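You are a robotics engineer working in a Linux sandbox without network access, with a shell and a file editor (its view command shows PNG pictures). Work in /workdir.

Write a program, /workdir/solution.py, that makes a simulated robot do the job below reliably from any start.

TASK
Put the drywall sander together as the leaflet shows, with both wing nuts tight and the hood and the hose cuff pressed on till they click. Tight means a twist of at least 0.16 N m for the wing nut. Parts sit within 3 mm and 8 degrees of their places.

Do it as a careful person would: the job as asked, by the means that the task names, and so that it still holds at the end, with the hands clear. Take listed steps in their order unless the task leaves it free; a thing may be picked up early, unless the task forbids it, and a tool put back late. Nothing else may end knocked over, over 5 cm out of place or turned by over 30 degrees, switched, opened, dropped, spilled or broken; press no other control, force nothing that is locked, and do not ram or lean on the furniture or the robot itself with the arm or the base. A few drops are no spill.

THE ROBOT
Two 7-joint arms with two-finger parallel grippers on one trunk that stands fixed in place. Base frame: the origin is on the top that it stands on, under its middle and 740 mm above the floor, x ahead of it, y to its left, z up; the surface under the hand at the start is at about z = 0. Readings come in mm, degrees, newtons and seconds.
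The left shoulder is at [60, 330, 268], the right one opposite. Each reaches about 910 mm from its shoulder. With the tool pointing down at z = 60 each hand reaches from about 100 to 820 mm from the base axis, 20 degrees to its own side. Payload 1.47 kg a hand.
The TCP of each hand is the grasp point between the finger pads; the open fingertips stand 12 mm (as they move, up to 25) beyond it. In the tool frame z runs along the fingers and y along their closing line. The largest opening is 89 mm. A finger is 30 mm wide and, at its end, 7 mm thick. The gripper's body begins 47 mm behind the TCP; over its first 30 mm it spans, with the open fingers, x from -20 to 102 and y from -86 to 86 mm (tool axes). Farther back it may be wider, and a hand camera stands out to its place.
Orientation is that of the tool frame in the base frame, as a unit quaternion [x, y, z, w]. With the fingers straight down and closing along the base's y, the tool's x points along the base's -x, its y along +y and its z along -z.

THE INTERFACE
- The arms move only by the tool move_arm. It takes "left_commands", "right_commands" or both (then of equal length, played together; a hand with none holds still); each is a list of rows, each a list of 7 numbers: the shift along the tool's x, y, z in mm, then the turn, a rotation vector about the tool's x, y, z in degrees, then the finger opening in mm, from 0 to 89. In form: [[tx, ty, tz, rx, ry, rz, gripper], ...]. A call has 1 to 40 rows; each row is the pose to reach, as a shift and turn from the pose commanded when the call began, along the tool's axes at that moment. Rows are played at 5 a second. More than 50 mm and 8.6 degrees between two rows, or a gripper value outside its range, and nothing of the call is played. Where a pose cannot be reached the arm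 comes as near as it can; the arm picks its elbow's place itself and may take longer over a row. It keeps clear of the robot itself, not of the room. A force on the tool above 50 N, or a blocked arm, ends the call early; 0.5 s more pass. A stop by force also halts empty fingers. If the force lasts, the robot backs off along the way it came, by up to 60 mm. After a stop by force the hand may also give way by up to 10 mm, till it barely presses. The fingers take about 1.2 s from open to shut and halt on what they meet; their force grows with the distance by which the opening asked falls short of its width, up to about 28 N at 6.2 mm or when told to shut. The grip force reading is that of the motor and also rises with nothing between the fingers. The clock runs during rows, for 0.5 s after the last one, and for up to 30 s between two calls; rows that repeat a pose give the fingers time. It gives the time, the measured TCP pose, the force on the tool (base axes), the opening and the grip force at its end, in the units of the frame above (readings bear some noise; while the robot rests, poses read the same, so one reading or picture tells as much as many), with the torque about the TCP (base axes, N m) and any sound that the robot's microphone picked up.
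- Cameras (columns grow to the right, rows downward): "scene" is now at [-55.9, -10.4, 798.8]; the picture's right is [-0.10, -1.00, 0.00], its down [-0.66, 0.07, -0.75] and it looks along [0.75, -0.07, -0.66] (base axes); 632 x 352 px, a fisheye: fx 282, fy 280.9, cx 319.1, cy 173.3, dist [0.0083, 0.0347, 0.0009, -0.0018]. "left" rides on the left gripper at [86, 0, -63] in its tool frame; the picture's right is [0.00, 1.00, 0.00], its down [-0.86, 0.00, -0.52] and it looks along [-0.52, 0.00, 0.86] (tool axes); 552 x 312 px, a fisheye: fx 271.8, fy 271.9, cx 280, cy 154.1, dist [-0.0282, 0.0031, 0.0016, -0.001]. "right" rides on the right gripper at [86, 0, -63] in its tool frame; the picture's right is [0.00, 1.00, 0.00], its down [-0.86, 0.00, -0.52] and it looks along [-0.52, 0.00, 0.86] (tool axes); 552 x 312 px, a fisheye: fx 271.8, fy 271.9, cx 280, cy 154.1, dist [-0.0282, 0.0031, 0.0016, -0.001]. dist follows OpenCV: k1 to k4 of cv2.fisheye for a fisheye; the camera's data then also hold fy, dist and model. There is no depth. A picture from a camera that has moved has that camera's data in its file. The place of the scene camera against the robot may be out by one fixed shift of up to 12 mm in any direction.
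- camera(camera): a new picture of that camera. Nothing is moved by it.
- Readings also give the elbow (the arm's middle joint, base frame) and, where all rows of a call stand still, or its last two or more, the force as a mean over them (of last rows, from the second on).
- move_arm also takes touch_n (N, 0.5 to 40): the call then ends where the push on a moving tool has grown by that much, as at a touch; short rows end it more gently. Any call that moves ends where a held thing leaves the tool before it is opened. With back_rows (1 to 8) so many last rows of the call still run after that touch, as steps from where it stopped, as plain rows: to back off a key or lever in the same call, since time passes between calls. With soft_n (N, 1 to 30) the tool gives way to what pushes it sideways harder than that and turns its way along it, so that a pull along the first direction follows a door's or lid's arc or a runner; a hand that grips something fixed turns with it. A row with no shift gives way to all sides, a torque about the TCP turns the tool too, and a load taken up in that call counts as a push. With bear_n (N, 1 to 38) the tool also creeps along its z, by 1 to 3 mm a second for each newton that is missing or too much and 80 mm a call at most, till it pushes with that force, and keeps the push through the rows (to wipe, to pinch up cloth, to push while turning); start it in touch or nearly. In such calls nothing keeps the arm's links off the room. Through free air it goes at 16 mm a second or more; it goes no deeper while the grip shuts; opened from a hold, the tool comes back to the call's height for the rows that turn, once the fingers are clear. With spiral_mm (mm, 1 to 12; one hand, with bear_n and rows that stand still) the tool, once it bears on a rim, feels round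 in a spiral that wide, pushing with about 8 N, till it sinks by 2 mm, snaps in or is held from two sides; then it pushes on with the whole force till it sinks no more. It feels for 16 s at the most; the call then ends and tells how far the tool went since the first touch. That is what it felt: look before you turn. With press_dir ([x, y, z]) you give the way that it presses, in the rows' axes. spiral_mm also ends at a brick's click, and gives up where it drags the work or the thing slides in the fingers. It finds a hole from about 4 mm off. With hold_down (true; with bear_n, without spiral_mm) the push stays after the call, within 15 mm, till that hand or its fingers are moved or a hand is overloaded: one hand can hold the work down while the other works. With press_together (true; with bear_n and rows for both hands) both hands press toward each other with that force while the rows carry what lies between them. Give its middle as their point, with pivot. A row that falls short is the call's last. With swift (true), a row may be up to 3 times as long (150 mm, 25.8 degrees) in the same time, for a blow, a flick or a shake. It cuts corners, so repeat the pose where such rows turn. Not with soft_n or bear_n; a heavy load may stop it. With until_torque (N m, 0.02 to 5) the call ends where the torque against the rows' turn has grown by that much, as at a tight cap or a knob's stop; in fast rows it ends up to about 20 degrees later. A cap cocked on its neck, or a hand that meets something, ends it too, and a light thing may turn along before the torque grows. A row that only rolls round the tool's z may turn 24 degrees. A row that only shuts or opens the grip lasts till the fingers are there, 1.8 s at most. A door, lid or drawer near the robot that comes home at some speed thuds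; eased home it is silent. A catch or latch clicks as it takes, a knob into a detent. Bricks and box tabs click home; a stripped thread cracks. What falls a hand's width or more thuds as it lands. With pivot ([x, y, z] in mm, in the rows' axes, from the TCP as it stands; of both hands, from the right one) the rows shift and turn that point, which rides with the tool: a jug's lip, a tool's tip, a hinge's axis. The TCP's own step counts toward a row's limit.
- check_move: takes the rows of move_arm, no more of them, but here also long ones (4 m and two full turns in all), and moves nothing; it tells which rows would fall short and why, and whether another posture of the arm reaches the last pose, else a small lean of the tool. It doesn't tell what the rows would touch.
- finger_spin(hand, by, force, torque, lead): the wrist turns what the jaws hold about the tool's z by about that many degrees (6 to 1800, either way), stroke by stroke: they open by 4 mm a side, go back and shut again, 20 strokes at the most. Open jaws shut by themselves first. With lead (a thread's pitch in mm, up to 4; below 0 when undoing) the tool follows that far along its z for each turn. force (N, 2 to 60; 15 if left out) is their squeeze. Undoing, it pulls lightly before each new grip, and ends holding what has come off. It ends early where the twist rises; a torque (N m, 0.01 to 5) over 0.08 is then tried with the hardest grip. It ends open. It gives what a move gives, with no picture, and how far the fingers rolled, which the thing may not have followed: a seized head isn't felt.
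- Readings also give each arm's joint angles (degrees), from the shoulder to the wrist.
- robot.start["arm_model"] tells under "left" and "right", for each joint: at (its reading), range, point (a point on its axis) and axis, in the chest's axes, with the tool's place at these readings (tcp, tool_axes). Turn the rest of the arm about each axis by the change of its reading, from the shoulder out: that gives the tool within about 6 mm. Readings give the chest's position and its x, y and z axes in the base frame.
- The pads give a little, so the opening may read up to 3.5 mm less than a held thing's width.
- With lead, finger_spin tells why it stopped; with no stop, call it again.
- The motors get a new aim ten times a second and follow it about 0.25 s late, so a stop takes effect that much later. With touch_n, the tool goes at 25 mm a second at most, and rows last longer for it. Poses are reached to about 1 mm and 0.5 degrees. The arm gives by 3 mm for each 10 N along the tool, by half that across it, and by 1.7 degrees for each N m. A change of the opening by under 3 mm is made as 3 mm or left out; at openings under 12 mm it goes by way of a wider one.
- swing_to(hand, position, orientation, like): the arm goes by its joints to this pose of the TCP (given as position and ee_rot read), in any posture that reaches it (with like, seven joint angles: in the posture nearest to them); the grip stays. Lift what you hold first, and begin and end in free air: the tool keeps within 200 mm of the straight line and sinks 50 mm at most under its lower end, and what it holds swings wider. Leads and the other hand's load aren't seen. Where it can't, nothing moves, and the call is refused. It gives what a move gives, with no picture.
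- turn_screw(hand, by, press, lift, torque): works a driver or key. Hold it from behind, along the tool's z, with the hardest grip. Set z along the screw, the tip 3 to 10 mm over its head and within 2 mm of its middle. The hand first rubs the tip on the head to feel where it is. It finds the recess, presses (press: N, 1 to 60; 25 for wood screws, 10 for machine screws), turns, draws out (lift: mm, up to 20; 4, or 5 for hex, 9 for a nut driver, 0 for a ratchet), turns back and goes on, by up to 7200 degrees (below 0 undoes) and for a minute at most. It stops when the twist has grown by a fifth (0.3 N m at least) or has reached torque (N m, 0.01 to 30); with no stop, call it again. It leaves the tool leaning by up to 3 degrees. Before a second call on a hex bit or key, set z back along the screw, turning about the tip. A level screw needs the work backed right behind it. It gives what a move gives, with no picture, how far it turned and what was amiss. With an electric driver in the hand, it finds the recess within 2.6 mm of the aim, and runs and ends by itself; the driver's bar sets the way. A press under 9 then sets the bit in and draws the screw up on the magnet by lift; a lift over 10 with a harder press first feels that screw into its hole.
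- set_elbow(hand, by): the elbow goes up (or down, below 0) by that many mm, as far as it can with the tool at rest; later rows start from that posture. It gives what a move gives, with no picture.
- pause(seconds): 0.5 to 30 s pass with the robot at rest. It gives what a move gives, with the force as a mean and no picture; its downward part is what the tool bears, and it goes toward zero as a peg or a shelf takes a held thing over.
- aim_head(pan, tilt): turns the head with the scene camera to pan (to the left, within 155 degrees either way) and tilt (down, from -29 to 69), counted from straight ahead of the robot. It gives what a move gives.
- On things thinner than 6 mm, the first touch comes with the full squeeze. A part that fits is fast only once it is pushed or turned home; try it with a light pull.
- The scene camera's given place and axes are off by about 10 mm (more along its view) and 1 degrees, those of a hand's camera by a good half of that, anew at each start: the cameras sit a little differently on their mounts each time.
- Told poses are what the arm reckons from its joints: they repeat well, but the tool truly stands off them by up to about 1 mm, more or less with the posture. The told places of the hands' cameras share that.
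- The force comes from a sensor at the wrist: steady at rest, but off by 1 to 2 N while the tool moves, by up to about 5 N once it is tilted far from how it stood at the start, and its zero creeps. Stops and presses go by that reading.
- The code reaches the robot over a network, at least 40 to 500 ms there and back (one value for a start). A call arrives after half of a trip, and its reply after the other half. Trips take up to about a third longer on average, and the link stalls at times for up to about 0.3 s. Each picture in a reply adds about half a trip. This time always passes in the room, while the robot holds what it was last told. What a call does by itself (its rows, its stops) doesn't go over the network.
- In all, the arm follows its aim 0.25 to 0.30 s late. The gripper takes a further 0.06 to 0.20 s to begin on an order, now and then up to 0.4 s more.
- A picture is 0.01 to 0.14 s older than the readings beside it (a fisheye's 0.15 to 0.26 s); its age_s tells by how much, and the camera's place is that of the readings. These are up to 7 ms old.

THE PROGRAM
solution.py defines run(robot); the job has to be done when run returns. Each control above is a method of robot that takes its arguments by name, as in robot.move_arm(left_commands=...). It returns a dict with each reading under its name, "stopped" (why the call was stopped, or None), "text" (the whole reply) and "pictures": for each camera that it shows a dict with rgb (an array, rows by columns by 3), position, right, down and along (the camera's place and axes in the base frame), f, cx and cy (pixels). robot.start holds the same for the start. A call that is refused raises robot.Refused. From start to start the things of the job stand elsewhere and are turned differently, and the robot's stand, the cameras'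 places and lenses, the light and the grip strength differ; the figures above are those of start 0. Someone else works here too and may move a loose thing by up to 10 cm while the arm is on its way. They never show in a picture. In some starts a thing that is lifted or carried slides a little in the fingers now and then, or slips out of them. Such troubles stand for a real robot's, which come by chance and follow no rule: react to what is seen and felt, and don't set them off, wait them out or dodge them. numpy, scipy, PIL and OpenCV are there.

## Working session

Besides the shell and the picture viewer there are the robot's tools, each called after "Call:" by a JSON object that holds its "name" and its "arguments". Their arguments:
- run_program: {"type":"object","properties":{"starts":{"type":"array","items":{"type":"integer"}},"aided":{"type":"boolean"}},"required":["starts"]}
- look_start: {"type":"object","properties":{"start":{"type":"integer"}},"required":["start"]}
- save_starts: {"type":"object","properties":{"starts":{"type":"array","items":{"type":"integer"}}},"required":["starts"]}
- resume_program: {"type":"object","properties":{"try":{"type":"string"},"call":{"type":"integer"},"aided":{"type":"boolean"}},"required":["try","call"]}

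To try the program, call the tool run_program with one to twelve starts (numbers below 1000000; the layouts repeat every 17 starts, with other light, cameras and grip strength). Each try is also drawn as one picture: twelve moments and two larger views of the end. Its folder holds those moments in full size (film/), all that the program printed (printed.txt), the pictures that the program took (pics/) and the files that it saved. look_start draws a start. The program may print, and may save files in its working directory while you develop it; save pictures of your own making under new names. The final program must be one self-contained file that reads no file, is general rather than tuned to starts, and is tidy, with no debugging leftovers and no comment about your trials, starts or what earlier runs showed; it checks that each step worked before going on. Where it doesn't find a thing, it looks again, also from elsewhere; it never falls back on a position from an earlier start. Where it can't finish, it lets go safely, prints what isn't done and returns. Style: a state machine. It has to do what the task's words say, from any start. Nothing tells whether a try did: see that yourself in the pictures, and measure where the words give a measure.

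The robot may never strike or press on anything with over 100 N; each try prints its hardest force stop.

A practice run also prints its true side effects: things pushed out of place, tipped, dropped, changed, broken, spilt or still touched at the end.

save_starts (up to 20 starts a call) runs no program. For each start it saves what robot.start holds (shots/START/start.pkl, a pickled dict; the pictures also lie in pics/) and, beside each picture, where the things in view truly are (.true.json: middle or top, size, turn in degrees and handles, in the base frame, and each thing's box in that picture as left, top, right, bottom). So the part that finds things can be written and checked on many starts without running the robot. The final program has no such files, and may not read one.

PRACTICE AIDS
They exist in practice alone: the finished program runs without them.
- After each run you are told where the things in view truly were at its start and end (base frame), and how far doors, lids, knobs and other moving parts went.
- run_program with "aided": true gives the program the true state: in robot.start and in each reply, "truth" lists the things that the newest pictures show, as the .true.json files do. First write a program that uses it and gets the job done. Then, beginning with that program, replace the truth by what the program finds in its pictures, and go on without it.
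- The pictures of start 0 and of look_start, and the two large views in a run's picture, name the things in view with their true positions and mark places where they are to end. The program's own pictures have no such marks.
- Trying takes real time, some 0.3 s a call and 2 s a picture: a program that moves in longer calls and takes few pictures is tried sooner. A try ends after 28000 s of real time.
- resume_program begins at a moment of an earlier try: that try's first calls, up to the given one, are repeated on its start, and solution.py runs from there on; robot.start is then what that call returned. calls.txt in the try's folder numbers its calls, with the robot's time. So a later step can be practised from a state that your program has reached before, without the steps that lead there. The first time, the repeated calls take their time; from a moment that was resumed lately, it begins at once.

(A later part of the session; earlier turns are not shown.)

```bash
cd /workdir && cat src/40_grasps.py
```

```text
# ---------------------------------------------------------------- grasps

MOST_LEAN = 66.0
THINKING_TIME = 25.0
LATTICE = np.array(list(itertools.product(range(150, 501, 25), range(-600, 601, 25), [0])), float)
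FRAME_WIDTH = 56.0
BOARD_SLIDES = (35, 30, 25, 20)
NUDGE = 55.0


def pinch(*contacts, closing):
    return np.array(contacts, float), np.array(closing, float)


def round_pinches(radius, z, angles=range(0, 180, 15), x=0.0):
    """Pinches across a round piece."""
    return [pinch(*apply(shift(x, 0, z) @ spin(z=angle), [(-radius, 0, 0), (radius, 0, 0)]), closing=spin(z=angle)[:3, 0])
            for angle in angles]


def wing_tips(up):
    """The level pinch across the wing tips of a lying nut, so low that it catches a tip that touches the ground."""
    closing = np.cross(up, UP) / np.linalg.norm(np.cross(up, UP))
    middle = 16 * UP + up * ((NUT.corners @ up).min() + 3.1 - 16 * up[2])
    return pinch(middle - 18.8 * closing, middle + 18.8 * closing, closing=closing)


def diagonals(up):
    """The level pinches from the foot of a lying nut to either of its wing tips."""
    across = np.cross(up, UP) / np.linalg.norm(np.cross(up, UP))
    pinches = []
    for side in both(1):
        closing = (np.cross(across, up) + side * across) / np.sqrt(2)
        reach = NUT.corners @ closing
        contacts = np.array([NUT.corners[np.abs(reach - end) < 0.8].mean(0) for end in (reach.min(), reach.max())])
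        sunk = np.maximum((NUT.corners @ up).min() + 3.1 - contacts @ up, 0)
        pinches.append(pinch(*contacts + np.outer(sunk, up), closing=closing))
    return pinches


class Handling:
    """How a shape may be taken.

    fitting: the pinches to fit it with, from above and so deep; turning: those to stand it up with;
    slant: how far aslant it may be let go; freeing: lesser pinches, to get it out of a tight place.
    """

    def __init__(self, fitting, depths, turning, slant, freeing=()):
        self.fitting, self.depths, self.turning, self.slant, self.freeing = fitting, depths, turning, slant, freeing


HANDLING = {
    BAR: Handling([pinch((-13, 0, 10), (13, 0, 10), closing=(1, 0, 0))], (7.5, 6, 4.5, 3),
                  [pinch((-13, y, z), (13, y, z), closing=(1, 0, 0)) for y in (0, -25, 25) for z in (1, 9)]
                  + [pinch((x, y, 0), (x, y, 10), closing=(0, 0, 1)) for x in both(9) for y in (0, -25, 25)], 50),
    NUT: Handling([pinch((-1.5, 0, 21), (1.5, 0, 21), closing=(1, 0, 0))], (6.5,),
                  [pinch((0, 0, 0), (0, -11, 21), (0, 11, 21), closing=(0, 0, 1)),
                   pinch((-7.5, 0, 10), (7.5, 0, 10), closing=(1, 0, 0))], 26,
                  [pinch((0, 5 * side, 0), (0, 13 * side, 21), closing=(0, 0, 1)) for side in both(1)]
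                  + [pinch((0, -17.5, 11), (0, 17.5, 11), closing=(0, 1, 0))]),
    GRID: Handling([pinch((0, -4, 21), (0, 4, 21), closing=(0, 1, 0))], (14, 12),
                   [pinch((x, -4, 18), (x, 4, 18), closing=(0, 1, 0)) for x in (0, -15, 15)]
                   + [pinch((x, -23, z), (x, 23, z), closing=(0, 1, 0)) for x in (0, -40, 40) for z in (1, 5)], 40),
    HOOD: Handling([pinch((-5, -14, 70), (-5, 14, 70), closing=(0, 1, 0))], (12,),
                   [pinch((x, -14, 70), (x, 14, 70), closing=(0, 1, 0)) for x in (-10, -35)]
                   + [port for z in (50, 62) for port in round_pinches(16, z, (-24, -12, 0, 12, 24), PORT_X)], 22),
    RING: Handling(round_pinches(21.5, 18), (13, 10, 7),
                   round_pinches(21.5, 13) + round_pinches(21.5, 5), 40),
    CUFF: Handling(round_pinches(18, 48), (12,), round_pinches(18, 46) + round_pinches(20, 14), 18),
}


class Grasp:
    """An arm's hold on a part: the tool's pose in the part's frame, the width, and the opening before."""

    def __init__(self, arm, tool, width, opening):
        self.arm, self.tool, self.width, self.opening = arm, tool, width, opening


class Plan:
    """A grasp, and the seats that the thing then goes to, the places where it is put down, or the way it is slid."""

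    def __init__(self, grasp, seats=(), places=(), slide=None):
        self.grasp, self.seats, self.places, self.slide = grasp, seats, places, slide


def plain_grasp(arm, shape):
    """The first of a shape's fitting grasps."""
    (contacts, closing), depth = HANDLING[shape].fitting[0], HANDLING[shape].depths[0]
    width = np.ptp(contacts @ closing)
    return Grasp(arm, tool_pose(contacts.mean(0) + (tip_length(width) - depth) * UP, heading(closing) + 90), width, width)


def turns_at_seat(shape):
    """The rolls that the hand makes with a part at its seat."""
    return [spin(z=angle) for angle in range(0, 226 if shape is NUT else 1, 45)]


def hand_balls(tools, opening):
    return placed_balls(tools, np.vstack([finger_balls(opening), HAND_BALLS]))


def lean_angles(directions):
    """How far each direction is from straight up."""
    return np.degrees(np.arccos(np.clip(directions[..., 2], -1, 1)))


def leaning(slant):
    """For a hand's direction, a part's direction that goes up: its own axis, or up to so far towards the hand."""
    def up_for(hand):
        lean = lean_angles(hand)
        return spin(*lean_of(hand) * np.clip(lean - 30, 0, slant) / max(lean, 1))[:3, 2]
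    return up_for


def clears_ground(shape, grasp, up):
    """Whether the hand stays off the ground when it sets a part down with its direction `up` upwards."""
    balls = hand_balls([shape.resting(spin(*-lean_of(up)), (0, 0), 0) @ grasp.tool], grasp.width)[0]
    return (balls[:, 2] - balls[:, 3]).min() > (-1 if up[2] > 0.5 else -4)


def lies(shape, place):
    return shape is NUT and abs(place[2, 2]) < 0.7


def turning_pinches(shape, place):
    return HANDLING[shape].turning + ([wing_tips(place[2, :3])] if lies(shape, place) else [])


def freeing_pinches(shape, place):
    lesser = diagonals(place[2, :3]) if lies(shape, place) else []
    return [*turning_pinches(shape, place), *HANDLING[shape].freeing, *lesser]


class Planner:
    """Chooses how a part is taken and where it goes."""

    def __init__(self, cell):
        self.room, self.arms = cell.room, cell.arms
        self.favourite, self.blocked, self.fitters = None, None, self.arms
        self.least_room, self.deadline = 0, 0
        self.spurned, self.descents, self.handy = [], {}, {}

    def plan(self, part, favourite, blocked=None):
        """The next move with a part, made by the favourite arm unless the other does it much better.

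        blocked: the part out of whose way it is only to be taken.
        """
        self.favourite, self.blocked, self.descents = favourite, blocked, {}
        self.fitters = self.arms if blocked else [arm for arm in self.arms
                                                  if self.usable_seats(part, plain_grasp(arm, part.shape))]
        searches = [self.shifting] if blocked else [self.fitting, self.standing_up, self.preparing]
        for self.least_room, search in [*itertools.product((2.5, 0.8), searches), (0.8, self.shifting)]:
            plan = self.fitters and self.in_time(search, part)
            if plan:
                return plan
        return None

    def in_time(self, search, part):
        """Runs a search that gives up when its time is spent."""
        self.deadline = time.process_time() + THINKING_TIME
        return search(part, part.place)

    def has_time(self):
        return time.process_time() < self.deadline

    def can_descend(self, arm, tool):
        """Whether an arm can come down to a pose; the answer serves for the poses near it too."""
        key = (arm.name, *np.round(tool[:3, 3] / 25), *np.round(tool[:3, 1:3].ravel() * 12))
        if key not in self.descents:
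            self.descents[key] = arm.can_descend(tool)
        return self.descents[key]

    def handiness(self, arm, points):
        """How comfortably an arm works at points, with its fingers down."""
        keys = [(arm.name, round(x), round(y)) for x, y, _ in points]
        new = [key for key in keys if key not in self.handy]
        comfort = arm.reaches([tool_pose((x, y, 50), yaw) for _, x, y in new for yaw in both(90)])
        self.handy.update(zip(new, comfort.reshape(-1, 2).max(1)))
        return np.array([self.handy[key] for key in keys])

    def is_spurned(self, arm, tool):
        return any(tried is arm and np.all(np.less(gap(tool, other), (6, 12))) for tried, other in self.spurned)

    def options(self, place, pinch, first, approaches, offsets, strain, least_margin):
        """Grasps by one pinch that an arm reaches, as (merit, arm's number, tool pose) arrays."""
        contacts, closing = pinch
        span = contacts @ closing
        tip = tip_length(np.ptp(span))
        middle = contacts.mean(0) + closing * ((span.min() + span.max()) / 2 - span.mean())
        first = first - closing * (first @ closing)
        first = first / np.linalg.norm(first)
        turns = Rotation.from_rotvec(np.outer(approaches, closing), degrees=True).as_matrix()
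        frames = np.concatenate([turns @ np.array([np.cross(y, first), y, first]).T for y in (closing, -closing)])
        lean, later = lean_angles(-frames[:, :, 2] @ place[:3, :3].T), strain(-frames[:, :, 2])
        keep = np.maximum(lean, later) <= MOST_LEAN
        cost = 0.004 * (lean ** 2 + later ** 2)[keep] + 8 * abs(place[2, :3] @ closing)
        frames = frames[keep]
        steps = np.array([(aside, 0, tip - depth) for aside, depth in offsets])
        tools = np.tile(np.eye(4), (len(frames), len(steps), 1, 1))
        tools[..., :3, :3] = frames[:, None]
        tools[..., :3, 3] = middle - steps @ frames.transpose(0, 2, 1)
        sunk = np.maximum(0.3 - self.room.headroom(placed_balls(place @ tools, finger_ends(np.ptp(span)))), 0)
        tools[..., :3, 3] += sunk[..., None] * place[2, :3]
        touch = (contacts - tools[..., None, :3, 3]) @ tools[..., :3, :3]
        sideways = (PAD_HALF_WIDTH - np.abs(touch[..., 0])).min(-1)
        margin = np.minimum(sideways, (tip - touch[..., 2]).min(-1))
        firm = (margin > least_margin) & (sunk < 2)
        comfort = np.zeros((len(frames), len(self.arms)))
        comfort[firm.any(1)] = np.array([arm.reaches(place @ tools[firm.any(1), 0]) for arm in self.arms]).T
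        ease = 4 * comfort + [3 * (arm is self.favourite) for arm in self.arms]
        hold = 1.2 * np.minimum(margin, 7) + 0.3 * margin + 0.2 * np.minimum(sideways, 12)
        merit = (hold - cost[:, None])[..., None] + ease[:, None]
        attitude, offset, arm = np.nonzero(firm[..., None] & (comfort > 0.1)[:, None])
        return merit[attitude, offset, arm], arm, tools[attitude, offset]

    def grasps(self, part, place, pinches, *style):
        """The grasps for which there is room, the best first; the style is that of `options`."""
        body = Thing(part.shape, place)
        waiting = []
        for pinch_ in pinches:
            if abs(place[2, :3] @ pinch_[1]) < 0.45:
                width = float(np.ptp(pinch_[0] @ pinch_[1]))
                waiting += zip(*self.options(place, pinch_, *style), itertools.repeat(round(width, 1)))
        waiting.sort(key=lambda item: -item[0])
        ready = []
        while (waiting or ready) and self.has_time():
            if waiting and (not ready or ready[-1][0] < waiting[0][0] + 6):
                batch, waiting = waiting[:200], waiting[200:]
                for width in {item[3] for item in batch}:
                    merit, arms, tools, _ = zip(*[item for item in batch if item[3] == width])
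                    room, opening = self.room_to_close(part, body, place @ np.array(tools), width)
                    ready += [(merit[i] + 1.5 * min(room[i], 4), Grasp(self.arms[arms[i]], tools[i], width, opening[i]))
                              for i in np.flatnonzero(room > self.least_room)]
                ready.sort(key=lambda item: item[0])
            else:
                grasp = ready.pop()[1]
                tool = place @ grasp.tool
                if (self.can_descend(grasp.arm, tool) and not self.is_spurned(grasp.arm, tool)
                        and self.free_above(part, body, tool, grasp.opening)):
                    yield grasp

    def turning_grasps(self, part, place, pinches, up_for, least_margin):
        """Grasps to put a part down anew with; up_for tells its direction that goes up, from that of the hand."""
        def strain(hands):
            return np.array([angle_between(hand, up_for(hand)) for hand in hands])

        offsets = list(itertools.product(range(-12, 13, 2), np.arange(2, 13, 1.5)))
        grasps = self.grasps(part, place, pinches, -place[2, :3], np.arange(-60, 61, 6), offsets, strain, least_margin)
        return (grasp for grasp in grasps if clears_ground(part.shape, grasp, up_for(-grasp.tool[:3, 2])))

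    def room_to_close(self, part, body, tools, width):
        """The room for fingers that close on a part, and the opening that gives the most."""
        shut = hand_balls(tools, width)
        room = np.where(self.room.headroom(shut) > 0.2, self.room.elbowroom(shut, [part]), -1)
        openings = np.minimum(width + np.array([16, 11, 7]), WIDE_OPEN)
        rooms = np.full((len(openings), len(tools)), -1.0)
        for row, opening in zip(rooms, openings):
            todo = (room > self.least_room) & (rooms.max(0) < 4)
            balls = hand_balls(tools[todo], opening)
            row[todo] = np.minimum(self.room.elbowroom(balls, [part]), body.distance(balls))
        return np.minimum(room, rooms.max(0)), openings[rooms.argmax(0)]

    def free_above(self, part, body, tool, opening):
        balls = hand_balls([shift(z=z) @ tool for z in (3, 7, 12, 20, 30, HOVER)], opening)
        return min(self.room.elbowroom(balls, [part]).min(), body.distance(balls).min()) > self.least_room

    def fitting(self, part, place):
        """The plan by which a part goes from a place straight to one of its seats, if there is one."""
        handling = HANDLING[part.shape]
        if lean_angles(place[:3, 2]) > 25:
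            return None
        offsets = list(itertools.product((0,), handling.depths))
        grasps = self.grasps(part, place, handling.fitting, -UP, [0], offsets, lean_angles, 1.4)
        for grasp in itertools.islice(grasps, 12):
            seats = self.usable_seats(part, grasp)
            if seats:
                return Plan(grasp, seats=seats)
        return None

    def usable_seats(self, part, grasp):
        """The seats at which the arm has room with this grasp, the most comfortable first."""
        seats = self.room.seats(part.shape)
        tools = np.array([self.room.plate.place @ seat @ grasp.tool @ turn
                          for seat in seats for turn in turns_at_seat(part.shape)])
        room = self.room.elbowroom(hand_balls(tools, grasp.width + 6), [part]).reshape(len(seats), -1).min(1)
        body = self.room.elbowroom(placed_balls(tools, HAND_BALLS), [part]).reshape(len(seats), -1).min(1)
        comfort = grasp.arm.reaches(tools).reshape(len(seats), -1).min(1) * (room > -1) * np.clip(body / 25, 0, 1)
        hovers = [raised(tool, TRAVEL_HEIGHT) for tool in tools[::len(turns_at_seat(part.shape))]]
        comfort = np.minimum(comfort, 2 * grasp.arm.reaches(hovers))
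        merit = comfort.copy()
        if part.shape is HOOD:
            ports = [apply(self.room.plate.place @ seat, (PORT_X, 0, 0)) for seat in seats]
            merit += 2 * sum(self.handiness(arm, ports) for arm in self.arms)
        return [seats[i] for i in np.argsort(-merit) if comfort[i] > 0.2]

    def spots(self, part, near, giver, takers, least_way=0):
        """Places on the boards and round the plate; the roomiest, nearest and handiest for both hands first."""
        points = LATTICE + np.outer(self.room.ground(LATTICE), UP)
        way = np.linalg.norm(points - near, axis=1)
        room = self.room.elbowroom(np.c_[points + 3 * UP, np.full(len(points), 35)][:, None], [part])
        on_board = points[:, 2] == BOARD_FLOOR
        free = (room > -5) & (way > least_way) & (on_board | (np.linalg.norm(points - self.room.plate.middle, axis=1) < 240))
        if self.blocked:
            away = np.linalg.norm(np.vstack([points, near]) - self.blocked.middle, axis=1)
            free &= away[:-1] > away[-1] + 40
        points = points[free]
        handy = np.minimum(self.handiness(giver, points), np.max([self.handiness(arm, points) for arm in takers], 0))
        merit = (room - 0.04 * way + 5 * on_board)[free] + 60 * np.minimum(handy, 0.7)
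        chosen = []
        for point in points[[i for i in np.argsort(-merit) if handy[i] > 0.15]]:
            if len(chosen) < 14 and all(np.linalg.norm(point - other) > 45 for other in chosen):
                chosen.append(point)
        return chosen

    def put_downs(self, part, grasp, up, spots):
        """Poses for the part on a free spot, with its direction `up` upwards; the best first, few to a spot."""
        if not spots:
            return
        attitude = spin(*-lean_of(up))
        places = np.array([part.shape.resting(spin(z=yaw) @ attitude, spot, spot[2])
                           for spot in spots for yaw in range(0, 360, 20)])
        tools = places @ grasp.tool
        around = self.room.elbowroom(placed_balls(places, part.shape.balls), [part])
        hand = self.room.elbowroom(hand_balls(tools, grasp.width + 16), [part])
        comfort = np.zeros(len(places))
        roomy = (around > 10) & (hand > 5)
        comfort[roomy] = grasp.arm.reaches(tools[roomy])
        merit = np.minimum(around, 35) / 35 + np.minimum(hand, 20) / 20 + comfort - np.arange(len(places)) // 18 / 20
        rank = np.argsort(np.argsort(-merit.reshape(-1, 18)), 1).ravel()
        for i in [i for i in np.argsort(0.1 * rank - merit) if comfort[i] > 0.25][:16]:
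            if self.can_descend(grasp.arm, tools[i]):
                yield places[i]

    def places_for(self, arm):
        """Where an arm can put down what it holds: upright if it is held so, else as it hangs."""
        load = arm.load
        up = (arm.tool @ load.in_hand)[2, :3]
        grasp = Grasp(arm, inverse(load.in_hand), load.width, load.width + 16)
        self.blocked, self.descents = None, {}
        spots = self.spots(load.part, arm.tool[:3, 3], arm, self.arms)
        return list(self.put_downs(load.part, grasp, UP if up[2] > 0.9 else up, spots))

    def standing_up(self, part, place):
        """The plan that takes a part from a place and puts it upright where it can be taken for fitting."""
        way = turning_pinches(part.shape, place), leaning(HANDLING[part.shape].slant), 2.4
        spots = {arm: self.spots(part, place[:3, 3], arm, self.fitters) for arm in self.arms}
        return self.restaging(part, place, way, spots, self.fitting)

    def preparing(self, part, place):
        """The plan that takes a part to where it can be stood up."""
        return self.shifting(part, place, self.standing_up)

    def shifting(self, part, place, leads_on=lambda part, place: True):
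        """The plan that lays an upturned part over, or takes a part to a better place as it is."""
        pinches, now = turning_pinches(part.shape, place), place[2, :3]
        flat = np.array([np.sign(now[0]), 0, 0]) if lies(part.shape, place) else now
        ways = [(pinches, leaning(100), 2.4)] if lean_angles(now) > 135 else []
        ways += [(pinches, lambda hand: flat, 2.4), (freeing_pinches(part.shape, place), lambda hand: now, 1.9)]
        spots = {arm: self.spots(part, part.middle, arm, self.arms, least_way=30) for arm in self.arms}
        return next(filter(None, (self.restaging(part, place, way, spots, leads_on) for way in ways)), None)

    def restaging(self, part, place, way, spots, leads_on):
        """A plan to put a part down anew, where the work leads on from; the way is that of `turning_grasps`."""
        up_for, effort = way[1], collections.Counter()
        for grasp in self.turning_grasps(part, place, *way):
            if effort[grasp.arm] < 10:
                places = self.put_downs(part, grasp, up_for(-grasp.tool[:3, 2]), spots[grasp.arm])
                effort[grasp.arm] += 1
                for first in itertools.islice(places, 5):
                    effort[grasp.arm] += 1
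                    if self.has_time() and leads_on(part, settled(part.shape, first)):
                        return Plan(grasp, places=[first, *itertools.islice(places, 3)])
            elif effort.total() >= 20:
                break
            else:
                effort[None] += 0.2
        return None

    def stud_comfort(self, plate):
        """How well the worse stud can be worked at by the better arm, with the plate at a place."""
        tools = np.array([tool_pose(apply(plate, (x, 0, 50)), yaw) for x in both(STUD_X) for yaw in range(0, 360, 45)])
        body = np.clip(self.room.elbowroom(placed_balls(tools, HAND_BALLS), self.room.loose()) / 25, 0, 1)
        comfort = np.array([arm.reaches(tools) * body for arm in self.arms]).reshape(2, 2, 8)
        hovering = np.array([arm.reaches([raised(tool, TRAVEL_HEIGHT) for tool in tools]) for arm in self.arms])
        strokes = np.min([np.roll(comfort, turn, -1) for turn in range(len(turns_at_seat(NUT)))], 0)
        return np.minimum(strokes, 2 * hovering.reshape(2, 2, 8)).max((0, 2)).min()

    def placing_plate(self, home):
        """The plan that slides the plate by its frame, no farther from home than brings both studs within reach."""
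        plate, best, best_merit = self.room.plate, None, self.stud_comfort(self.room.plate.place)
        if best_merit > 0.3:
            return None
        outline = np.c_[outline_of(PLATE_HALF, 12) + 6 * UP, np.full(48, 5)]
        others = [plate, *self.room.fitted()]
        least = min(self.room.elbowroom(placed_balls([plate.place], outline), others)[0] - 0.5, 5)
        moves = [(max(np.hypot(x, y) / 42, abs(turn) / 20), x, y, turn) for turn in range(-40, 41, 10)
                 for x in range(-78, 79, 13) for y in range(-78, 79, 13)]
        for size, x, y, turn in sorted(moves):
            cost = 0.15 * size + 0.3 * (size > 1)
            if 0.8 - cost < best_merit:
                break
            goal = shift(x, y) @ home @ spin(z=turn)
            slide, swing = (goal - plate.place)[:3, 3], heading((inverse(plate.place) @ goal)[:3, 0])
            way = np.array([shift(*slide * k / 4) @ plate.place @ spin(z=swing * k / 4) for k in range(5)])
            if self.room.elbowroom(placed_balls(way, outline), others).min() > least:
                merit = min(self.stud_comfort(way[-1]), 0.8) - cost
                grasp = self.frame_grasp(way) if merit > best_merit else None
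                if grasp:
                    best, best_merit = Plan(grasp, places=[way[-1]]), merit
        return best

    def frame_grasp(self, way):
        """A grasp across the plate's frame with which an arm can follow these poses of the plate."""
        at = (PLATE_TOP + 1.5 + tip_length(FRAME_WIDTH)) * UP
        rated = []
        for arm, tool in itertools.product(self.arms, [tool_pose(at, yaw) for yaw in (0, 180)]):
            comfort = arm.postures(shift(z=HOVER) @ way[0] @ tool, list(way[::4] @ tool), shared=False)[1]
            rated.append((comfort.max(initial=0), Grasp(arm, tool, FRAME_WIDTH, FRAME_WIDTH + 18)))
        comfort, grasp = max(rated, key=lambda item: item[0])
        return grasp if comfort > 0.2 else None

    def obstacle(self, part, favourite):
        """The neighbour to take out of a part's way: one without which it could be moved, else one that crowds it."""
        balls, suspects = placed_balls(part.place, part.shape.balls)[None], []
        self.blocked = None
        for other in self.room.loose():
            if other is not part and other.place is not None and np.linalg.norm(other.middle - part.middle) < 170:
                distance, place, other.place = other.distance(balls)[0], other.place, None
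                hinders = bool(self.in_time(self.shifting, part) or self.nudging(part))
                other.place = place
                if hinders or distance < 35:
                    suspects.append((distance - 40 * hinders, other))
        suspects.sort(key=lambda suspect: suspect[0])
        return next((other for _, other in suspects[:3] if self.plan(other, favourite, blocked=part)), None)

    def rim_beside(self, part):
        """The rim that a part on the table lies against."""
        balls = placed_balls(part.place, part.shape.balls)[None]
        rims = self.room.all(RIM) if self.room.ground(part.middle) == 0 else []
        return next((rim for rim in rims if rim.distance(balls)[0] < 35), None)

    def sliding(self, rim, part):
        """The plan that draws a board away from a part, with the shut fingertips inside its far rim."""
        beside = apply(inverse(rim.place), part.middle)[:2]
        axis = np.argmax(np.abs(beside) - BOARD_HALF)
        frame = rim.place @ spin(z=heading(-np.sign(beside) * np.eye(2)[axis]))
        outlines = placed_balls([shift(*length * frame[:3, 0]) @ rim.place for length in (0, *BOARD_SLIDES)],
                                np.c_[outline_of(BOARD_HALF, 20), np.ones(80)])
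        room = np.array([thing.distance(outlines) for thing in self.room.things
                         if thing.place is not None and self.room.ground(thing.middle) != BOARD_FLOOR])
        free = np.all(room[:, 1:] > np.minimum(room[:, :1] - 0.5, 3), 0)
        if not free.any():
            return None
        way = (BOARD_SLIDES[free.argmax()] + 5) * frame[:3, 0]
        for aside, yaw, arm in itertools.product(sorted(range(-60, 61, 15), key=abs), both(90), self.arms):
            tool = frame @ tool_pose((BOARD_HALF[axis] - RIM_WIDTH - 12, aside, BOARD_FLOOR + 1.5 + tip_length(0)), yaw)
            end = shift(*way) @ tool
            if (self.room.elbowroom(hand_balls([tool], 0), [rim]).min() > 5
                    and self.room.elbowroom(placed_balls([end], HAND_BALLS)).min() > 15
                    and arm.postures(shift(z=HOVER) @ tool, [tool, end], shared=False)[1].max(initial=0) > 0.3):
                return Plan(Grasp(arm, inverse(rim.place) @ tool, 0, 0), slide=way)
        return None

    def nudging(self, part):
        """The plan that pushes a part along the ground to where it has more room, with the back of the shut fingers."""
        ground, balls, courses = self.room.ground(part.middle), placed_balls(part.place, part.shape.balls), []
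        for bearing in range(0, 360, 10):
            way = NUDGE * spin(z=bearing)[:3, 0]
            room = self.room.elbowroom(placed_balls([shift(*way * k / 6) for k in range(7)], balls), [part])
            if room.min() > min(room[0] - 0.5, 3) and room[-1] > room[0] + 8 and way[1] * part.middle[1] < 20 * NUDGE:
                courses.append((room[-1], bearing, way))
        for _, bearing, way in sorted(courses, reverse=True):
            behind = (apply(part.place, part.shape.corners) - part.middle) @ -way / NUDGE
            start = shift(*part.middle[:2], ground) @ spin(z=bearing) @ shift(-behind.max() - 12, 0, 1.5)
            for lean, side, flip, arm in itertools.product((15, 30, 45, 55), both(1), both(1), self.arms):
                tool = start @ spin(x=side * lean) @ tool_pose((0, PAD_HALF_WIDTH * side, tip_length(0)), 90 * flip)
                end = shift(*way + way * 5 / NUDGE) @ tool
                if (self.room.elbowroom(hand_balls([tool, end], 0), [part]).min() > 3
                        and self.room.headroom(placed_balls([tool, end], HAND_BALLS)).min() > 10
                        and arm.postures(shift(z=HOVER) @ tool, [tool, end], shared=False)[1].max(initial=0) > 0.15):
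                    return Plan(Grasp(arm, inverse(part.place) @ tool, 0, 0), slide=(end - tool)[:3, 3])
        return None


def settled(shape, place):
    """Where a part that is let go a little aslant comes to stand."""
    if lean_angles(place[:3, 2]) > 52:
        return place
    foot = apply(place, shape.corners)[:, 2].min()
    return shape.resting(pose((spin(*-lean_of(place[:3, 2])) @ place)[:3, :3]), apply(place, shape.middle), foot)
```

```bash
cd /workdir && f() { grep -v "    lower\|    feel\|    weigh" runs/048_start$1/log.txt | cut -c1-200 | awk '/check:/{c++; if(c<=2)print; next}{c=0; print}' ; }; f 16 | sed -n '/screwed/,$p' | sed -n '1,95p'
```

```text
[581s c36 #323]   screwed 5.97
[581s c36 #323]   twists [-0.0, -0.0, 0.0, 0.01, 0.01, 0.01, 0.0, -0.0, -0.01, 0.0, -0.0, 0.01, -0.01, 0.14, 0.18, 0.22, 0.29, 0.28, 0.37]
[584s c38 #325] plan none wing nut 2s
[615s c40 #339] measured r wing nut [ 131.4 -267.3    7. ] yaw 155.3 tilt 121 err [-0.6 -1.3 -2. ] true yaw 130.0 tilt 80 match 0.72
[615s c41 #339] plan none wing nut 1s
[615s c41 #339] MAKE_ROOM
[646s c42 #355]        [ 361.  -188.7   30.5] [-0.8 -0.9  3.1] None
[652s c42 #358]        [ 400.7 -187.2   33. ] [-1.9 -0.2  0.3] None
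[654s c42 #360]   slid rim [40.   1.2  0. ]
[678s c43 #374]    check: (row 5: the arm would meet the robot's body; short by 15.0 mm and 1.0 degrees; another posture of the arm reaches the last pose)
[678s c43 #375]    check: (row 4: the arm would meet the robot's body; short by 14.0 mm and 1.0 degrees; another posture of the arm reaches the last pose)
[711s c44 #400]    REFUSED swing_to it found no way there; nothing moved [-15. -81.  -6. 153.   6. 106.  36.]
[711s c44 #401]    check: (row 2: the arm would meet the robot's body; short by 11.0 mm and 4.0 degrees; another posture of the arm reaches the last pose)
[711s c44 #402]    check: (row 1: the arm would meet the robot's body; short by 11.0 mm and 4.0 degrees; another posture of the arm reaches the last pose)
[728s c51 #420] surveyed; missing [] boards 2
[728s c54 #420] plan l places 4 w 31/47 lean 54 tool [-19.   -1.4  21.6] [ 319.7 -184.    13.5] tilt 85 room 2.5 3s
[728s c54 #420]    blocked: the left arm has no posture for that pose [-53.5 -52.6   5.9 151.8   7.3  59.7  -6.4] [ 112.1 -194.    80.3] [-27.4  -7.3   0. ] 105
[748s c55 #426]    blocked: the left arm has no posture for that pose [ 36.2  20.5  38.3 136.9 -33.1   1.4   7.6] [  68.4 -185.4   80.6] [-28.1   2.5   0. ] 85
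[750s c56 #429] measured l wing nut [ 133.4 -267.5    7.6] yaw -69.5 tilt 89 err [ 0.4 -0.5  0.6] true yaw 107.0 tilt 90 match 0.86
[750s c61 #429] plan l places 4 w 31/47 lean 36 tool [-21.3  -3.2  18.6] [ 332.7 -182.1   13.5] tilt 89 room 0.8 5s
[750s c61 #429] PICK
[758s c61 #430]     grip 47 -> 46.8 z 80.8 80.3 F [-0.6  0.4 -0.2]
[758s c61 #431]    check: (row 21: the arm would meet the robot's body; short by 3.0 mm and 5.0 degrees; another posture of the arm reaches the last pose)
[764s c61 #435]    check: (row 2: the arm would meet the robot's body; short by 3.0 mm and 6.0 degrees; another posture of the arm reaches the last pose)
[771s c62 #449]    blocked: no clear way for the left arm [ 13.5  25.6  63.3 130.8  11.6  11.5 114.2] [ 139.8 -261.8   74. ] [-32.2  16.1   0. ] -117
[771s c62 #449] !! pick: no clear way for the left arm
[771s c62 #449] RECOVER
[772s c66 #450] plan r places 4 w 31/47 lean 36 tool [-21.3  -3.2  18.6] [316.7  18.6   7.5] tilt 89 room 0.8 4s
[797s c67 #460] measured r wing nut [ 132.9 -267.5    7.5] yaw -77.0 tilt 90 err [-0.1 -0.5  0.5] true yaw 107.0 tilt 90 match 0.97
[797s c71 #460] plan none wing nut 4s
[797s c71 #460] MAKE_ROOM
[797s c78 #460] plan l places 4 w 36/52 lean 0 tool [-1.9  0.5 57.8] [ 275. -200.    6.] tilt 0 room 2.5 4s
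[797s c82 #460] plan l places 4 w 36/52 lean 0 tool [-1.9  0.5 57.8] [ 275. -200.    6.] tilt 0 room 2.5 4s
[838s c84 #471] measured l hose cuff [ 244.7 -265.9   36.1] yaw 2.7 tilt 0 err [0.7 0.1 0.1] true yaw -89.0 tilt 0 match 0.8
[838s c88 #471] plan l places 4 w 40/56 lean 0 tool [ 2.  -0.  25.4] [ 274.9 -200.1    6.1] tilt 0 room 2.5 5s
[838s c88 #471] PICK
[845s c88 #472]     grip 56 -> 56.5 z 166.1 165.9 F [-0.2  0.  -0.2]
[848s c89 #475]   confirm 0.73 [ 0.4  0.3 -0.1]
[854s c89 #477]     grip 30 -> 40.0 z 31.1 31.2 F [-0.3  0.   0.4]
[855s c89 #478]   take width 40.0
[855s c89 #478] RESTAGE
[869s c93 #484] plan l places 4 w 32/48 lean 48 tool [-20.7   1.7  17.7] [ 245.1 -134.3   13.5] tilt 90 room 0.8 5s
[879s c94 #491] measured l wing nut [ 132.8 -267.2    7.5] yaw -105.9 tilt 96 err [-0.2 -0.2  0.5] true yaw 107.0 tilt 90 match 0.94
[879s c104 #491] plan l places 4 w 32/48 lean 48 tool [-21.4   0.   16.6] [ 246.3 -134.8   14.6] tilt 96 room 0.8 9s
[879s c104 #491] PICK
[891s c104 #492]     grip 48 -> 47.9 z 80.3 80.2 F [-0.2  0.2 -0.6]
[891s c104 #493]    check: (row 7: the arm would meet the robot's body; short by 4.0 mm and 2.0 degrees; another posture of the arm reaches the last pose)
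[895s c104 #498]    check: (row 7: the arm would meet the robot's body; short by 4.0 mm and 2.0 degrees; another posture of the arm reaches the last pose)
[901s c104 #510]    blocked: no clear way for the left arm [  9.3  38.8  62.8 120.9  -4.4  32.8 -80.8] [ 139.7 -261.5   72.9] [-42.   23.2   0. ] 61
[901s c104 #510] !! pick: no clear way for the left arm
[901s c104 #510] RECOVER
[902s c113 #511] plan l places 4 w 32/48 lean 60 tool [-19.6   2.1  18.5] [ 293.2 -132.9   14.6] tilt 96 room 0.8 8s
[916s c114 #518] measured l wing nut [ 133.  -267.3    7.5] yaw -95.4 tilt 97 err [ 0.  -0.3  0.5] true yaw 107.0 tilt 90 match 0.95
[916s c121 #518] plan r places 4 w 32/48 lean 36 tool [-22.4  -2.6  16.3] [316.6  18.9   8.7] tilt 97 room 0.8 8s
[953s c124 #529] measured r wing nut [ 132.8 -267.     7.5] yaw -81.4 tilt 93 err [-0.2 -0.   0.5] true yaw 107.0 tilt 90 match 0.87
[953s c139 #529] plan r places 4 w 32/48 lean 36 tool [-22.   -4.3  16.5] [316.7  18.6   8. ] tilt 93 room 0.8 15s
[953s c139 #529] PICK
[970s c139 #530]     grip 48 -> 47.2 z 80.6 80.8 F [-0.7  0.6  0.5]
[970s c139 #531]    check: (row 8: the arm would meet the robot's body; short by 4.0 mm and 6.0 degrees; another posture of the arm reaches the last pose)
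[973s c139 #535]    check: (row 4: the arm would meet the robot's body; short by 3.0 mm and 5.0 degrees; another posture of the arm reaches the last pose)
[984s c142 #556]    blocked: no clear way for the right arm [ 77.7 -61.7 -51.5 152.1 -27.3  97.4 -72.1] [ 138.8 -262.4   74.4] [-32.   16.5   0. ] -117
[984s c142 #556] !! pick: no clear way for the right arm
[984s c142 #556] RECOVER
[1016s c143 #583]    check: (row 4: the arm would meet the robot's body; short by 21.0 mm and 2.0 degrees; another posture of the arm reaches the last pose)
[1016s c143 #584]    check: (row 3: the arm would meet the robot's body; short by 27.0 mm and 3.0 degrees; another posture of the arm reaches the last pose)
[1033s c149 #600] surveyed; missing [] boards 2
[1033s c150 #600] plan none wing nut 1s
[1057s c152 #614] measured r wing nut [ 132.6 -267.4    7.4] yaw -75.3 tilt 91 err [-0.4 -0.4  0.4] true yaw 107.0 tilt 90 match 0.8
[1057s c155 #614] plan l places 4 w 32/48 lean 60 tool [-19.3   1.6  21.1] [ 291.3 -130.9   13.6] tilt 91 room 2.5 3s
[1071s c155 #617]    blocked: the left arm has no posture for that pose [-80.4 -10.    0.4 114.9   0.2  75.1  25.7] [ 207.8 -259.7   80.1] [-2.9 28.2  0. ] 6
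[1082s c156 #624] measured l wing nut [ 133.1 -267.     7.5] yaw -88.9 tilt 95 err [ 0.1 -0.   0.5] true yaw 107.0 tilt 90 match 0.94
[1082s c166 #624] plan l places 4 w 32/48 lean 60 tool [-19.9   1.   20. ] [ 344.1 -133.6   14.3] tilt 95 room 0.8 9s
[1082s c166 #624] PICK
[1094s c166 #625]     grip 48 -> 48.2 z 79.0 79.0 F [-0.8  0.3 -0.6]
[1096s c166 #627]    REFUSED swing_to it found no way there; nothing moved [  9.  68.  67. 130.   5. -14. -83.]
[1098s c166 #630]   confirm 0.93 [-0.2 -0.8  0. ]
[1106s c166 #633]     grip 22 -> 21.6 z 25.5 25.6 F [-0.4  1.2 -0.3]
[1108s c166 #634]     grip 0 -> 15.5 z 25.6 25.8 F [-1.   1.2  0.1]
[1108s c166 #635]   take width 15.5
[1108s c166 #635] !! pick: the wing nut lies askew in the fingers
[1108s c166 #635] RECOVER
[1123s c171 #642] plan l places 4 w 21/37 lean 4 tool [-18.4  -5.1  10.5] [317.   68.3   7.5] tilt 90 room 2.5 4s
[1134s c172 #649] measured l wing nut [333.2  18.8   7.4] yaw -78.5 tilt 90 err [ 1.2 -0.2  0.4] true yaw 102.0 tilt 90 match 0.8
[1134s c174 #649] plan l places 4 w 38/54 lean 0 tool [-16.3  -4.9  13.9] [ 301.1 -120.5    9.3] tilt 26 room 2.5 2s
[1134s c174 #649] PICK
[1139s c174 #650]     grip 54 -> 53.3 z 107.1 107.0 F [-0.6  0.2  0.1]
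[1151s c175 #659]   confirm 0.66 [-0.8  0.2 -0. ]
[1158s c175 #662]     grip 28 -> 37.1 z 24.6 24.7 F [-0.7 -0.7  0.9]
[1159s c175 #663]   take width 37.1
[1159s c175 #663] RESTAGE
[1187s c176 #681] measured l wing nut [ 299.4 -123.5   16.5] yaw -118.7 tilt 0 err [ 1.4 -0.5 -0.5] true yaw 61.0 tilt 0 match 0.78
[1187s c178 #681] plan r seats 9 w 3/19 lean 0 tool [ 0.  0. 39.] room 2.5 1s
[1216s c180 #693] measured r wing nut [ 299.1 -124.    16.5] yaw -119.3 tilt 0 err [ 1.1 -1.  -0.5] true yaw 61.0 tilt 0 match 0.67
[1216s c181 #693] plan r seats 9 w 3/19 lean 0 tool [ 0.  0. 39.] room 2.5 1s
[1216s c181 #693] PICK
```

```bash
cd /workdir && f() { grep -v "    lower\|    feel\|    weigh" runs/048_start$1/log.txt | cut -c1-200 | awk '/check:/{c++; if(c<=1)print; next}{c=0; print}' ; }; f 33 | sed -n '/985s.*RECOVER/,$p' | sed -n '1,95p'
```

```text
[985s c104 #618] RECOVER
[990s c109 #619] plan l places 4 w 32/48 lean 36 tool [-21.9  -2.   18.4] [ 264.5 -174.1   13.5] tilt 91 room 0.8 4s
[1006s c109 #625]    blocked: the left arm has no posture for that pose [-81.4 -10.    1.3 115.    0.2  75.  -65. ] [ 100.3 -199.7   80.1] [-25.7 -12.    0. ] 115
[1006s c109 #625]    blocked: the left arm has no posture for that pose [-81.4 -10.    1.3 115.    0.2  75.  -65. ] [ 125.6 -192.9   80.1] [-28.2  -2.5   0. ] 95
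[1028s c111 #641] measured l wing nut [ 132.4 -268.5    7.4] yaw -81.7 tilt 92 err [-0.6 -1.5  0.4] true yaw 107.0 tilt 90 match 0.89
[1028s c115 #641] plan l places 4 w 32/48 lean 36 tool [-22.5  -1.1  18.6] [ 264.6 -173.8   13.8] tilt 92 room 0.8 5s
[1028s c115 #641] PICK
[1035s c115 #642]     grip 48 -> 48.0 z 80.5 80.5 F [-0.8  2.1 -0.7]
[1035s c115 #643]    check: (row 15: the arm would meet the robot's body; short by 5.0 mm and 8.0 degrees; another posture of the arm reaches the last pose)
[1049s c117 #663]    blocked: no clear way for the left arm [ 33.2  31.5  42.8  94.6 -23.3  63.3 143.5] [ 139.6 -262.    74.3] [-31.6  17.3   0. ] -119
[1049s c117 #663] !! pick: no clear way for the left arm
[1049s c117 #663] RECOVER
[1087s c119 #694]    check: (row 18: the arm would meet the robot's body; short by 22.0 mm and 8.0 degrees; no clear posture reaches the last pose from here; it does with the too
[1107s c126 #711] surveyed; missing [] boards 2
[1107s c129 #711] plan l places 4 w 31/47 lean 60 tool [-18.4   1.4  22.9] [ 266.7 -181.3   13.5] tilt 86 room 2.5 3s
[1107s c129 #711]    blocked: the left arm has no posture for that pose [-39.5 -48.4   0.5 150.3  -2.2  57.1   6.9] [ 112.2 -195.7   80.3] [-27.4  -7.4   0. ] 105
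[1107s c129 #711]    blocked: the left arm has no posture for that pose [-39.5 -48.4   0.5 150.3  -2.2  57.1   6.9] [ 138.3 -193.4   80.3] [-28.2   2.4   0. ] 85
[1107s c129 #711]    blocked: the left arm has no posture for that pose [-39.5 -48.4   0.5 150.3  -2.2  57.1   6.9] [ 207.1 -262.    80.3] [-2.5 28.2  0. ] 5
[1127s c130 #721] measured l wing nut [ 132.  -268.5    7.5] yaw -82.8 tilt 93 err [-1.  -1.5  0.5] true yaw 107.0 tilt 90 match 0.89
[1127s c139 #721] plan l places 4 w 32/43 lean 60 tool [-19.7   0.6  20.5] [ 241.7 -131.3   14. ] tilt 93 room 0.8 9s
[1127s c139 #721] PICK
[1138s c139 #722]     grip 43 -> 42.8 z 80.4 80.3 F [-0.6  1.4 -1.5]
[1152s c139 #734]    blocked: no clear way for the left arm [  3.8  64.9  63.  132.7 -28.4 -10.9 -53.3] [ 140.8 -259.3   70.6] [-52.5  29.    0. ] 61
[1152s c139 #734] !! pick: no clear way for the left arm
[1152s c139 #734] RECOVER
[1154s c143 #735] plan none wing nut 3s
[1154s c144 #736]    check: (row 3: the arm would meet the other arm; short by 22.0 mm and 0.0 degrees; another posture of the arm reaches the last pose)
[1189s c148 #756] measured r wing nut [ 132.3 -268.     7.5] yaw -83.1 tilt 93 err [-0.7 -1.   0.5] true yaw 107.0 tilt 90 match 0.89
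[1189s c151 #756] plan none wing nut 3s
[1189s c151 #756] MAKE_ROOM
[1189s c157 #756] plan l places 4 w 36/52 lean 0 tool [-1.4  1.4 57.8] [ 275. -175.    6.] tilt 0 room 2.5 5s
[1189s c162 #756] plan l places 4 w 36/52 lean 0 tool [-1.4  1.4 57.8] [ 275. -175.    6.] tilt 0 room 2.5 5s
[1220s c163 #765]    check: (row 17: the arm would meet the other arm; short by 24.0 mm and 6.0 degrees; another posture of the arm reaches the last pose)
[1229s c163 #774] measured l hose cuff [ 248.  -266.7   36.1] yaw -2.9 tilt 0 err [ 1.  -0.7  0.1] true yaw -89.0 tilt 0 match 0.79
[1229s c168 #774] plan l places 4 w 36/52 lean 0 tool [-1.  -1.7 57.8] [ 275.1 -174.9    6.1] tilt 0 room 2.5 4s
[1229s c168 #774] PICK
[1235s c168 #775]     grip 52 -> 52.0 z 163.9 163.9 F [-0.3  1.3 -1.9]
[1241s c168 #778]   confirm 0.81 [-1.  -0.8 -0.1]
[1246s c168 #780]     grip 26 -> 34.8 z 63.8 63.7 F [-1.2  1.8 -1.4]
[1247s c168 #781]   take width 34.8
[1247s c168 #781] RESTAGE
[1257s c171 #787] plan none wing nut 3s
[1289s c175 #804] measured r wing nut [ 132.4 -267.6    7.6] yaw -87.3 tilt 94 err [-0.6 -0.6  0.6] true yaw 107.0 tilt 90 match 0.87
[1289s c178 #804] plan none wing nut 3s
[1289s c178 #804] MAKE_ROOM
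[1304s c180 #811]    check: (row 37: the arm would meet the robot's body; short by 4.0 mm and 0.0 degrees; another posture of the arm reaches the last pose)
[1318s c185 #825]    blocked: no clear way for the left arm [  24.5   48.2   45.6   98.2   30.9   49.2 -112.2] [ 157.9 -289.2   72.7] [-27.5  47.6   0. ] 30
[1318s c185 #825] !! make_room: no clear way for the left arm
[1318s c185 #825] RECOVER
[1325s c188 #826] plan none wing nut 4s
[1325s c190 #827]    check: (row 3: the arm would meet the other arm; short by 15.0 mm and 0.0 degrees; another posture of the arm reaches the last pose)
[1340s c190 #830]    blocked: the right arm has no posture for that pose [ -77.5  -10.1   -2.3  115.    -0.5   75.  -119.4] [ 119.5 -193.2   80.3] [-27.9  -4.9   0. ] 100
[1350s c191 #840] measured r wing nut [ 132.4 -267.7    7.5] yaw -86.5 tilt 94 err [-0.6 -0.7  0.5] true yaw 107.0 tilt 90 match 0.9
[1350s c195 #840] plan none wing nut 3s
[1350s c195 #840] MAKE_ROOM
[1368s c196 #849]    check: (row 19: the arm would meet the robot's body; short by 8.0 mm and 0.0 degrees; another posture of the arm reaches the last pose)
[1377s c197 #865]    blocked: no clear way for the left arm [  26.8   51.1   46.7   98.    29.5   45.4 -111.2] [ 157.9 -289.2   72.7] [-27.5  47.6   0. ] 30
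[1377s c197 #865] !! make_room: no clear way for the left arm
[1377s c197 #865] RECOVER
[1379s c197 #867]    check: (row 1: the arm would meet the other arm; short by 34.0 mm and 0.0 degrees; another posture of the arm reaches the last pose)
[1400s c198 #886]    posture off [ 13.1 -87.5 -23.  148.6 -16.2 112.2 -49.2] [-37.9 -72.9  -8.5 150.3   1.1 105.1 -93.2]
[1400s c198 #886]    REFUSED swing_to it found no way there; nothing moved [ 23. -92. -24. 148. -19. 115. -40.]
[1400s c198 #886]    blocked: no clear way for the right arm [-37.9 -72.9  -8.5 150.3   1.1 105.1 -93.2] [167.6 -23.7 304.3] [19.5 -7.9  0. ] -112
[1400s c198 #887]    check: (row 1: the arm would meet the robot's body; short by 37.0 mm and 2.0 degrees; no clear posture reaches the last pose from here; it does with the tool
[1438s c199 #924]    posture off [ 15.2 -88.4 -22.7 149.1 -16.3 112.5 -40.3] [-47.7 -72.2  -3.6 150.5   4.8 105.8 -93.9]
[1438s c199 #924]    REFUSED swing_to it found no way there; nothing moved [ 30. -94. -23. 148. -20. 117. -27.]
[1438s c199 #924]    blocked: no clear way for the left arm [-47.7 -72.2  -3.6 150.5   4.8 105.8 -93.9] [170.2 -22.8 304.3] [-19.5  -7.9   0. ] 112
[1438s c199 #925]    check: (row 1: the arm would meet the robot's body; short by 36.0 mm and 4.0 degrees; no clear posture reaches the last pose from here; it does with the tool
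[1455s c206 #944] surveyed; missing [] boards 2
[1455s c208 #944] plan none wing nut 2s
[1476s c209 #954]    blocked: the right arm has no posture for that pose [ 20.6 -37.9  56.1 165.3  21.2  68.5 143.9] [  92.6 -189.2   80.3] [-28.2   2.1   0. ] 86
[1478s c209 #957] measured r wing nut [ 132.3 -268.     7.4] yaw -81.2 tilt 92 err [-0.7 -1.   0.4] true yaw 107.0 tilt 90 match 0.9
[1478s c213 #957] plan none wing nut 3s
[1478s c213 #957] MAKE_ROOM
[1491s c213 #962]    check: (row 33: the arm would meet the robot's body; short by 4.0 mm and 0.0 degrees; another posture of the arm reaches the last pose)
[1502s c218 #976]    blocked: no clear way for the left arm [   9.    54.1   60.7   97.9   12.7   52.3 -101.1] [ 157.8 -289.6   72.7] [-27.5  47.6   0. ] 30
[1502s c218 #976] !! make_room: no clear way for the left arm
[1502s c218 #976] !! not done: wing nut, dust grid, hood, suction ring, hose cuff
[1519s c218 #984] !! cpu 218 swings 139 bar:1 bar:19 nut:6 T0.38/6.0 slid-rim
```

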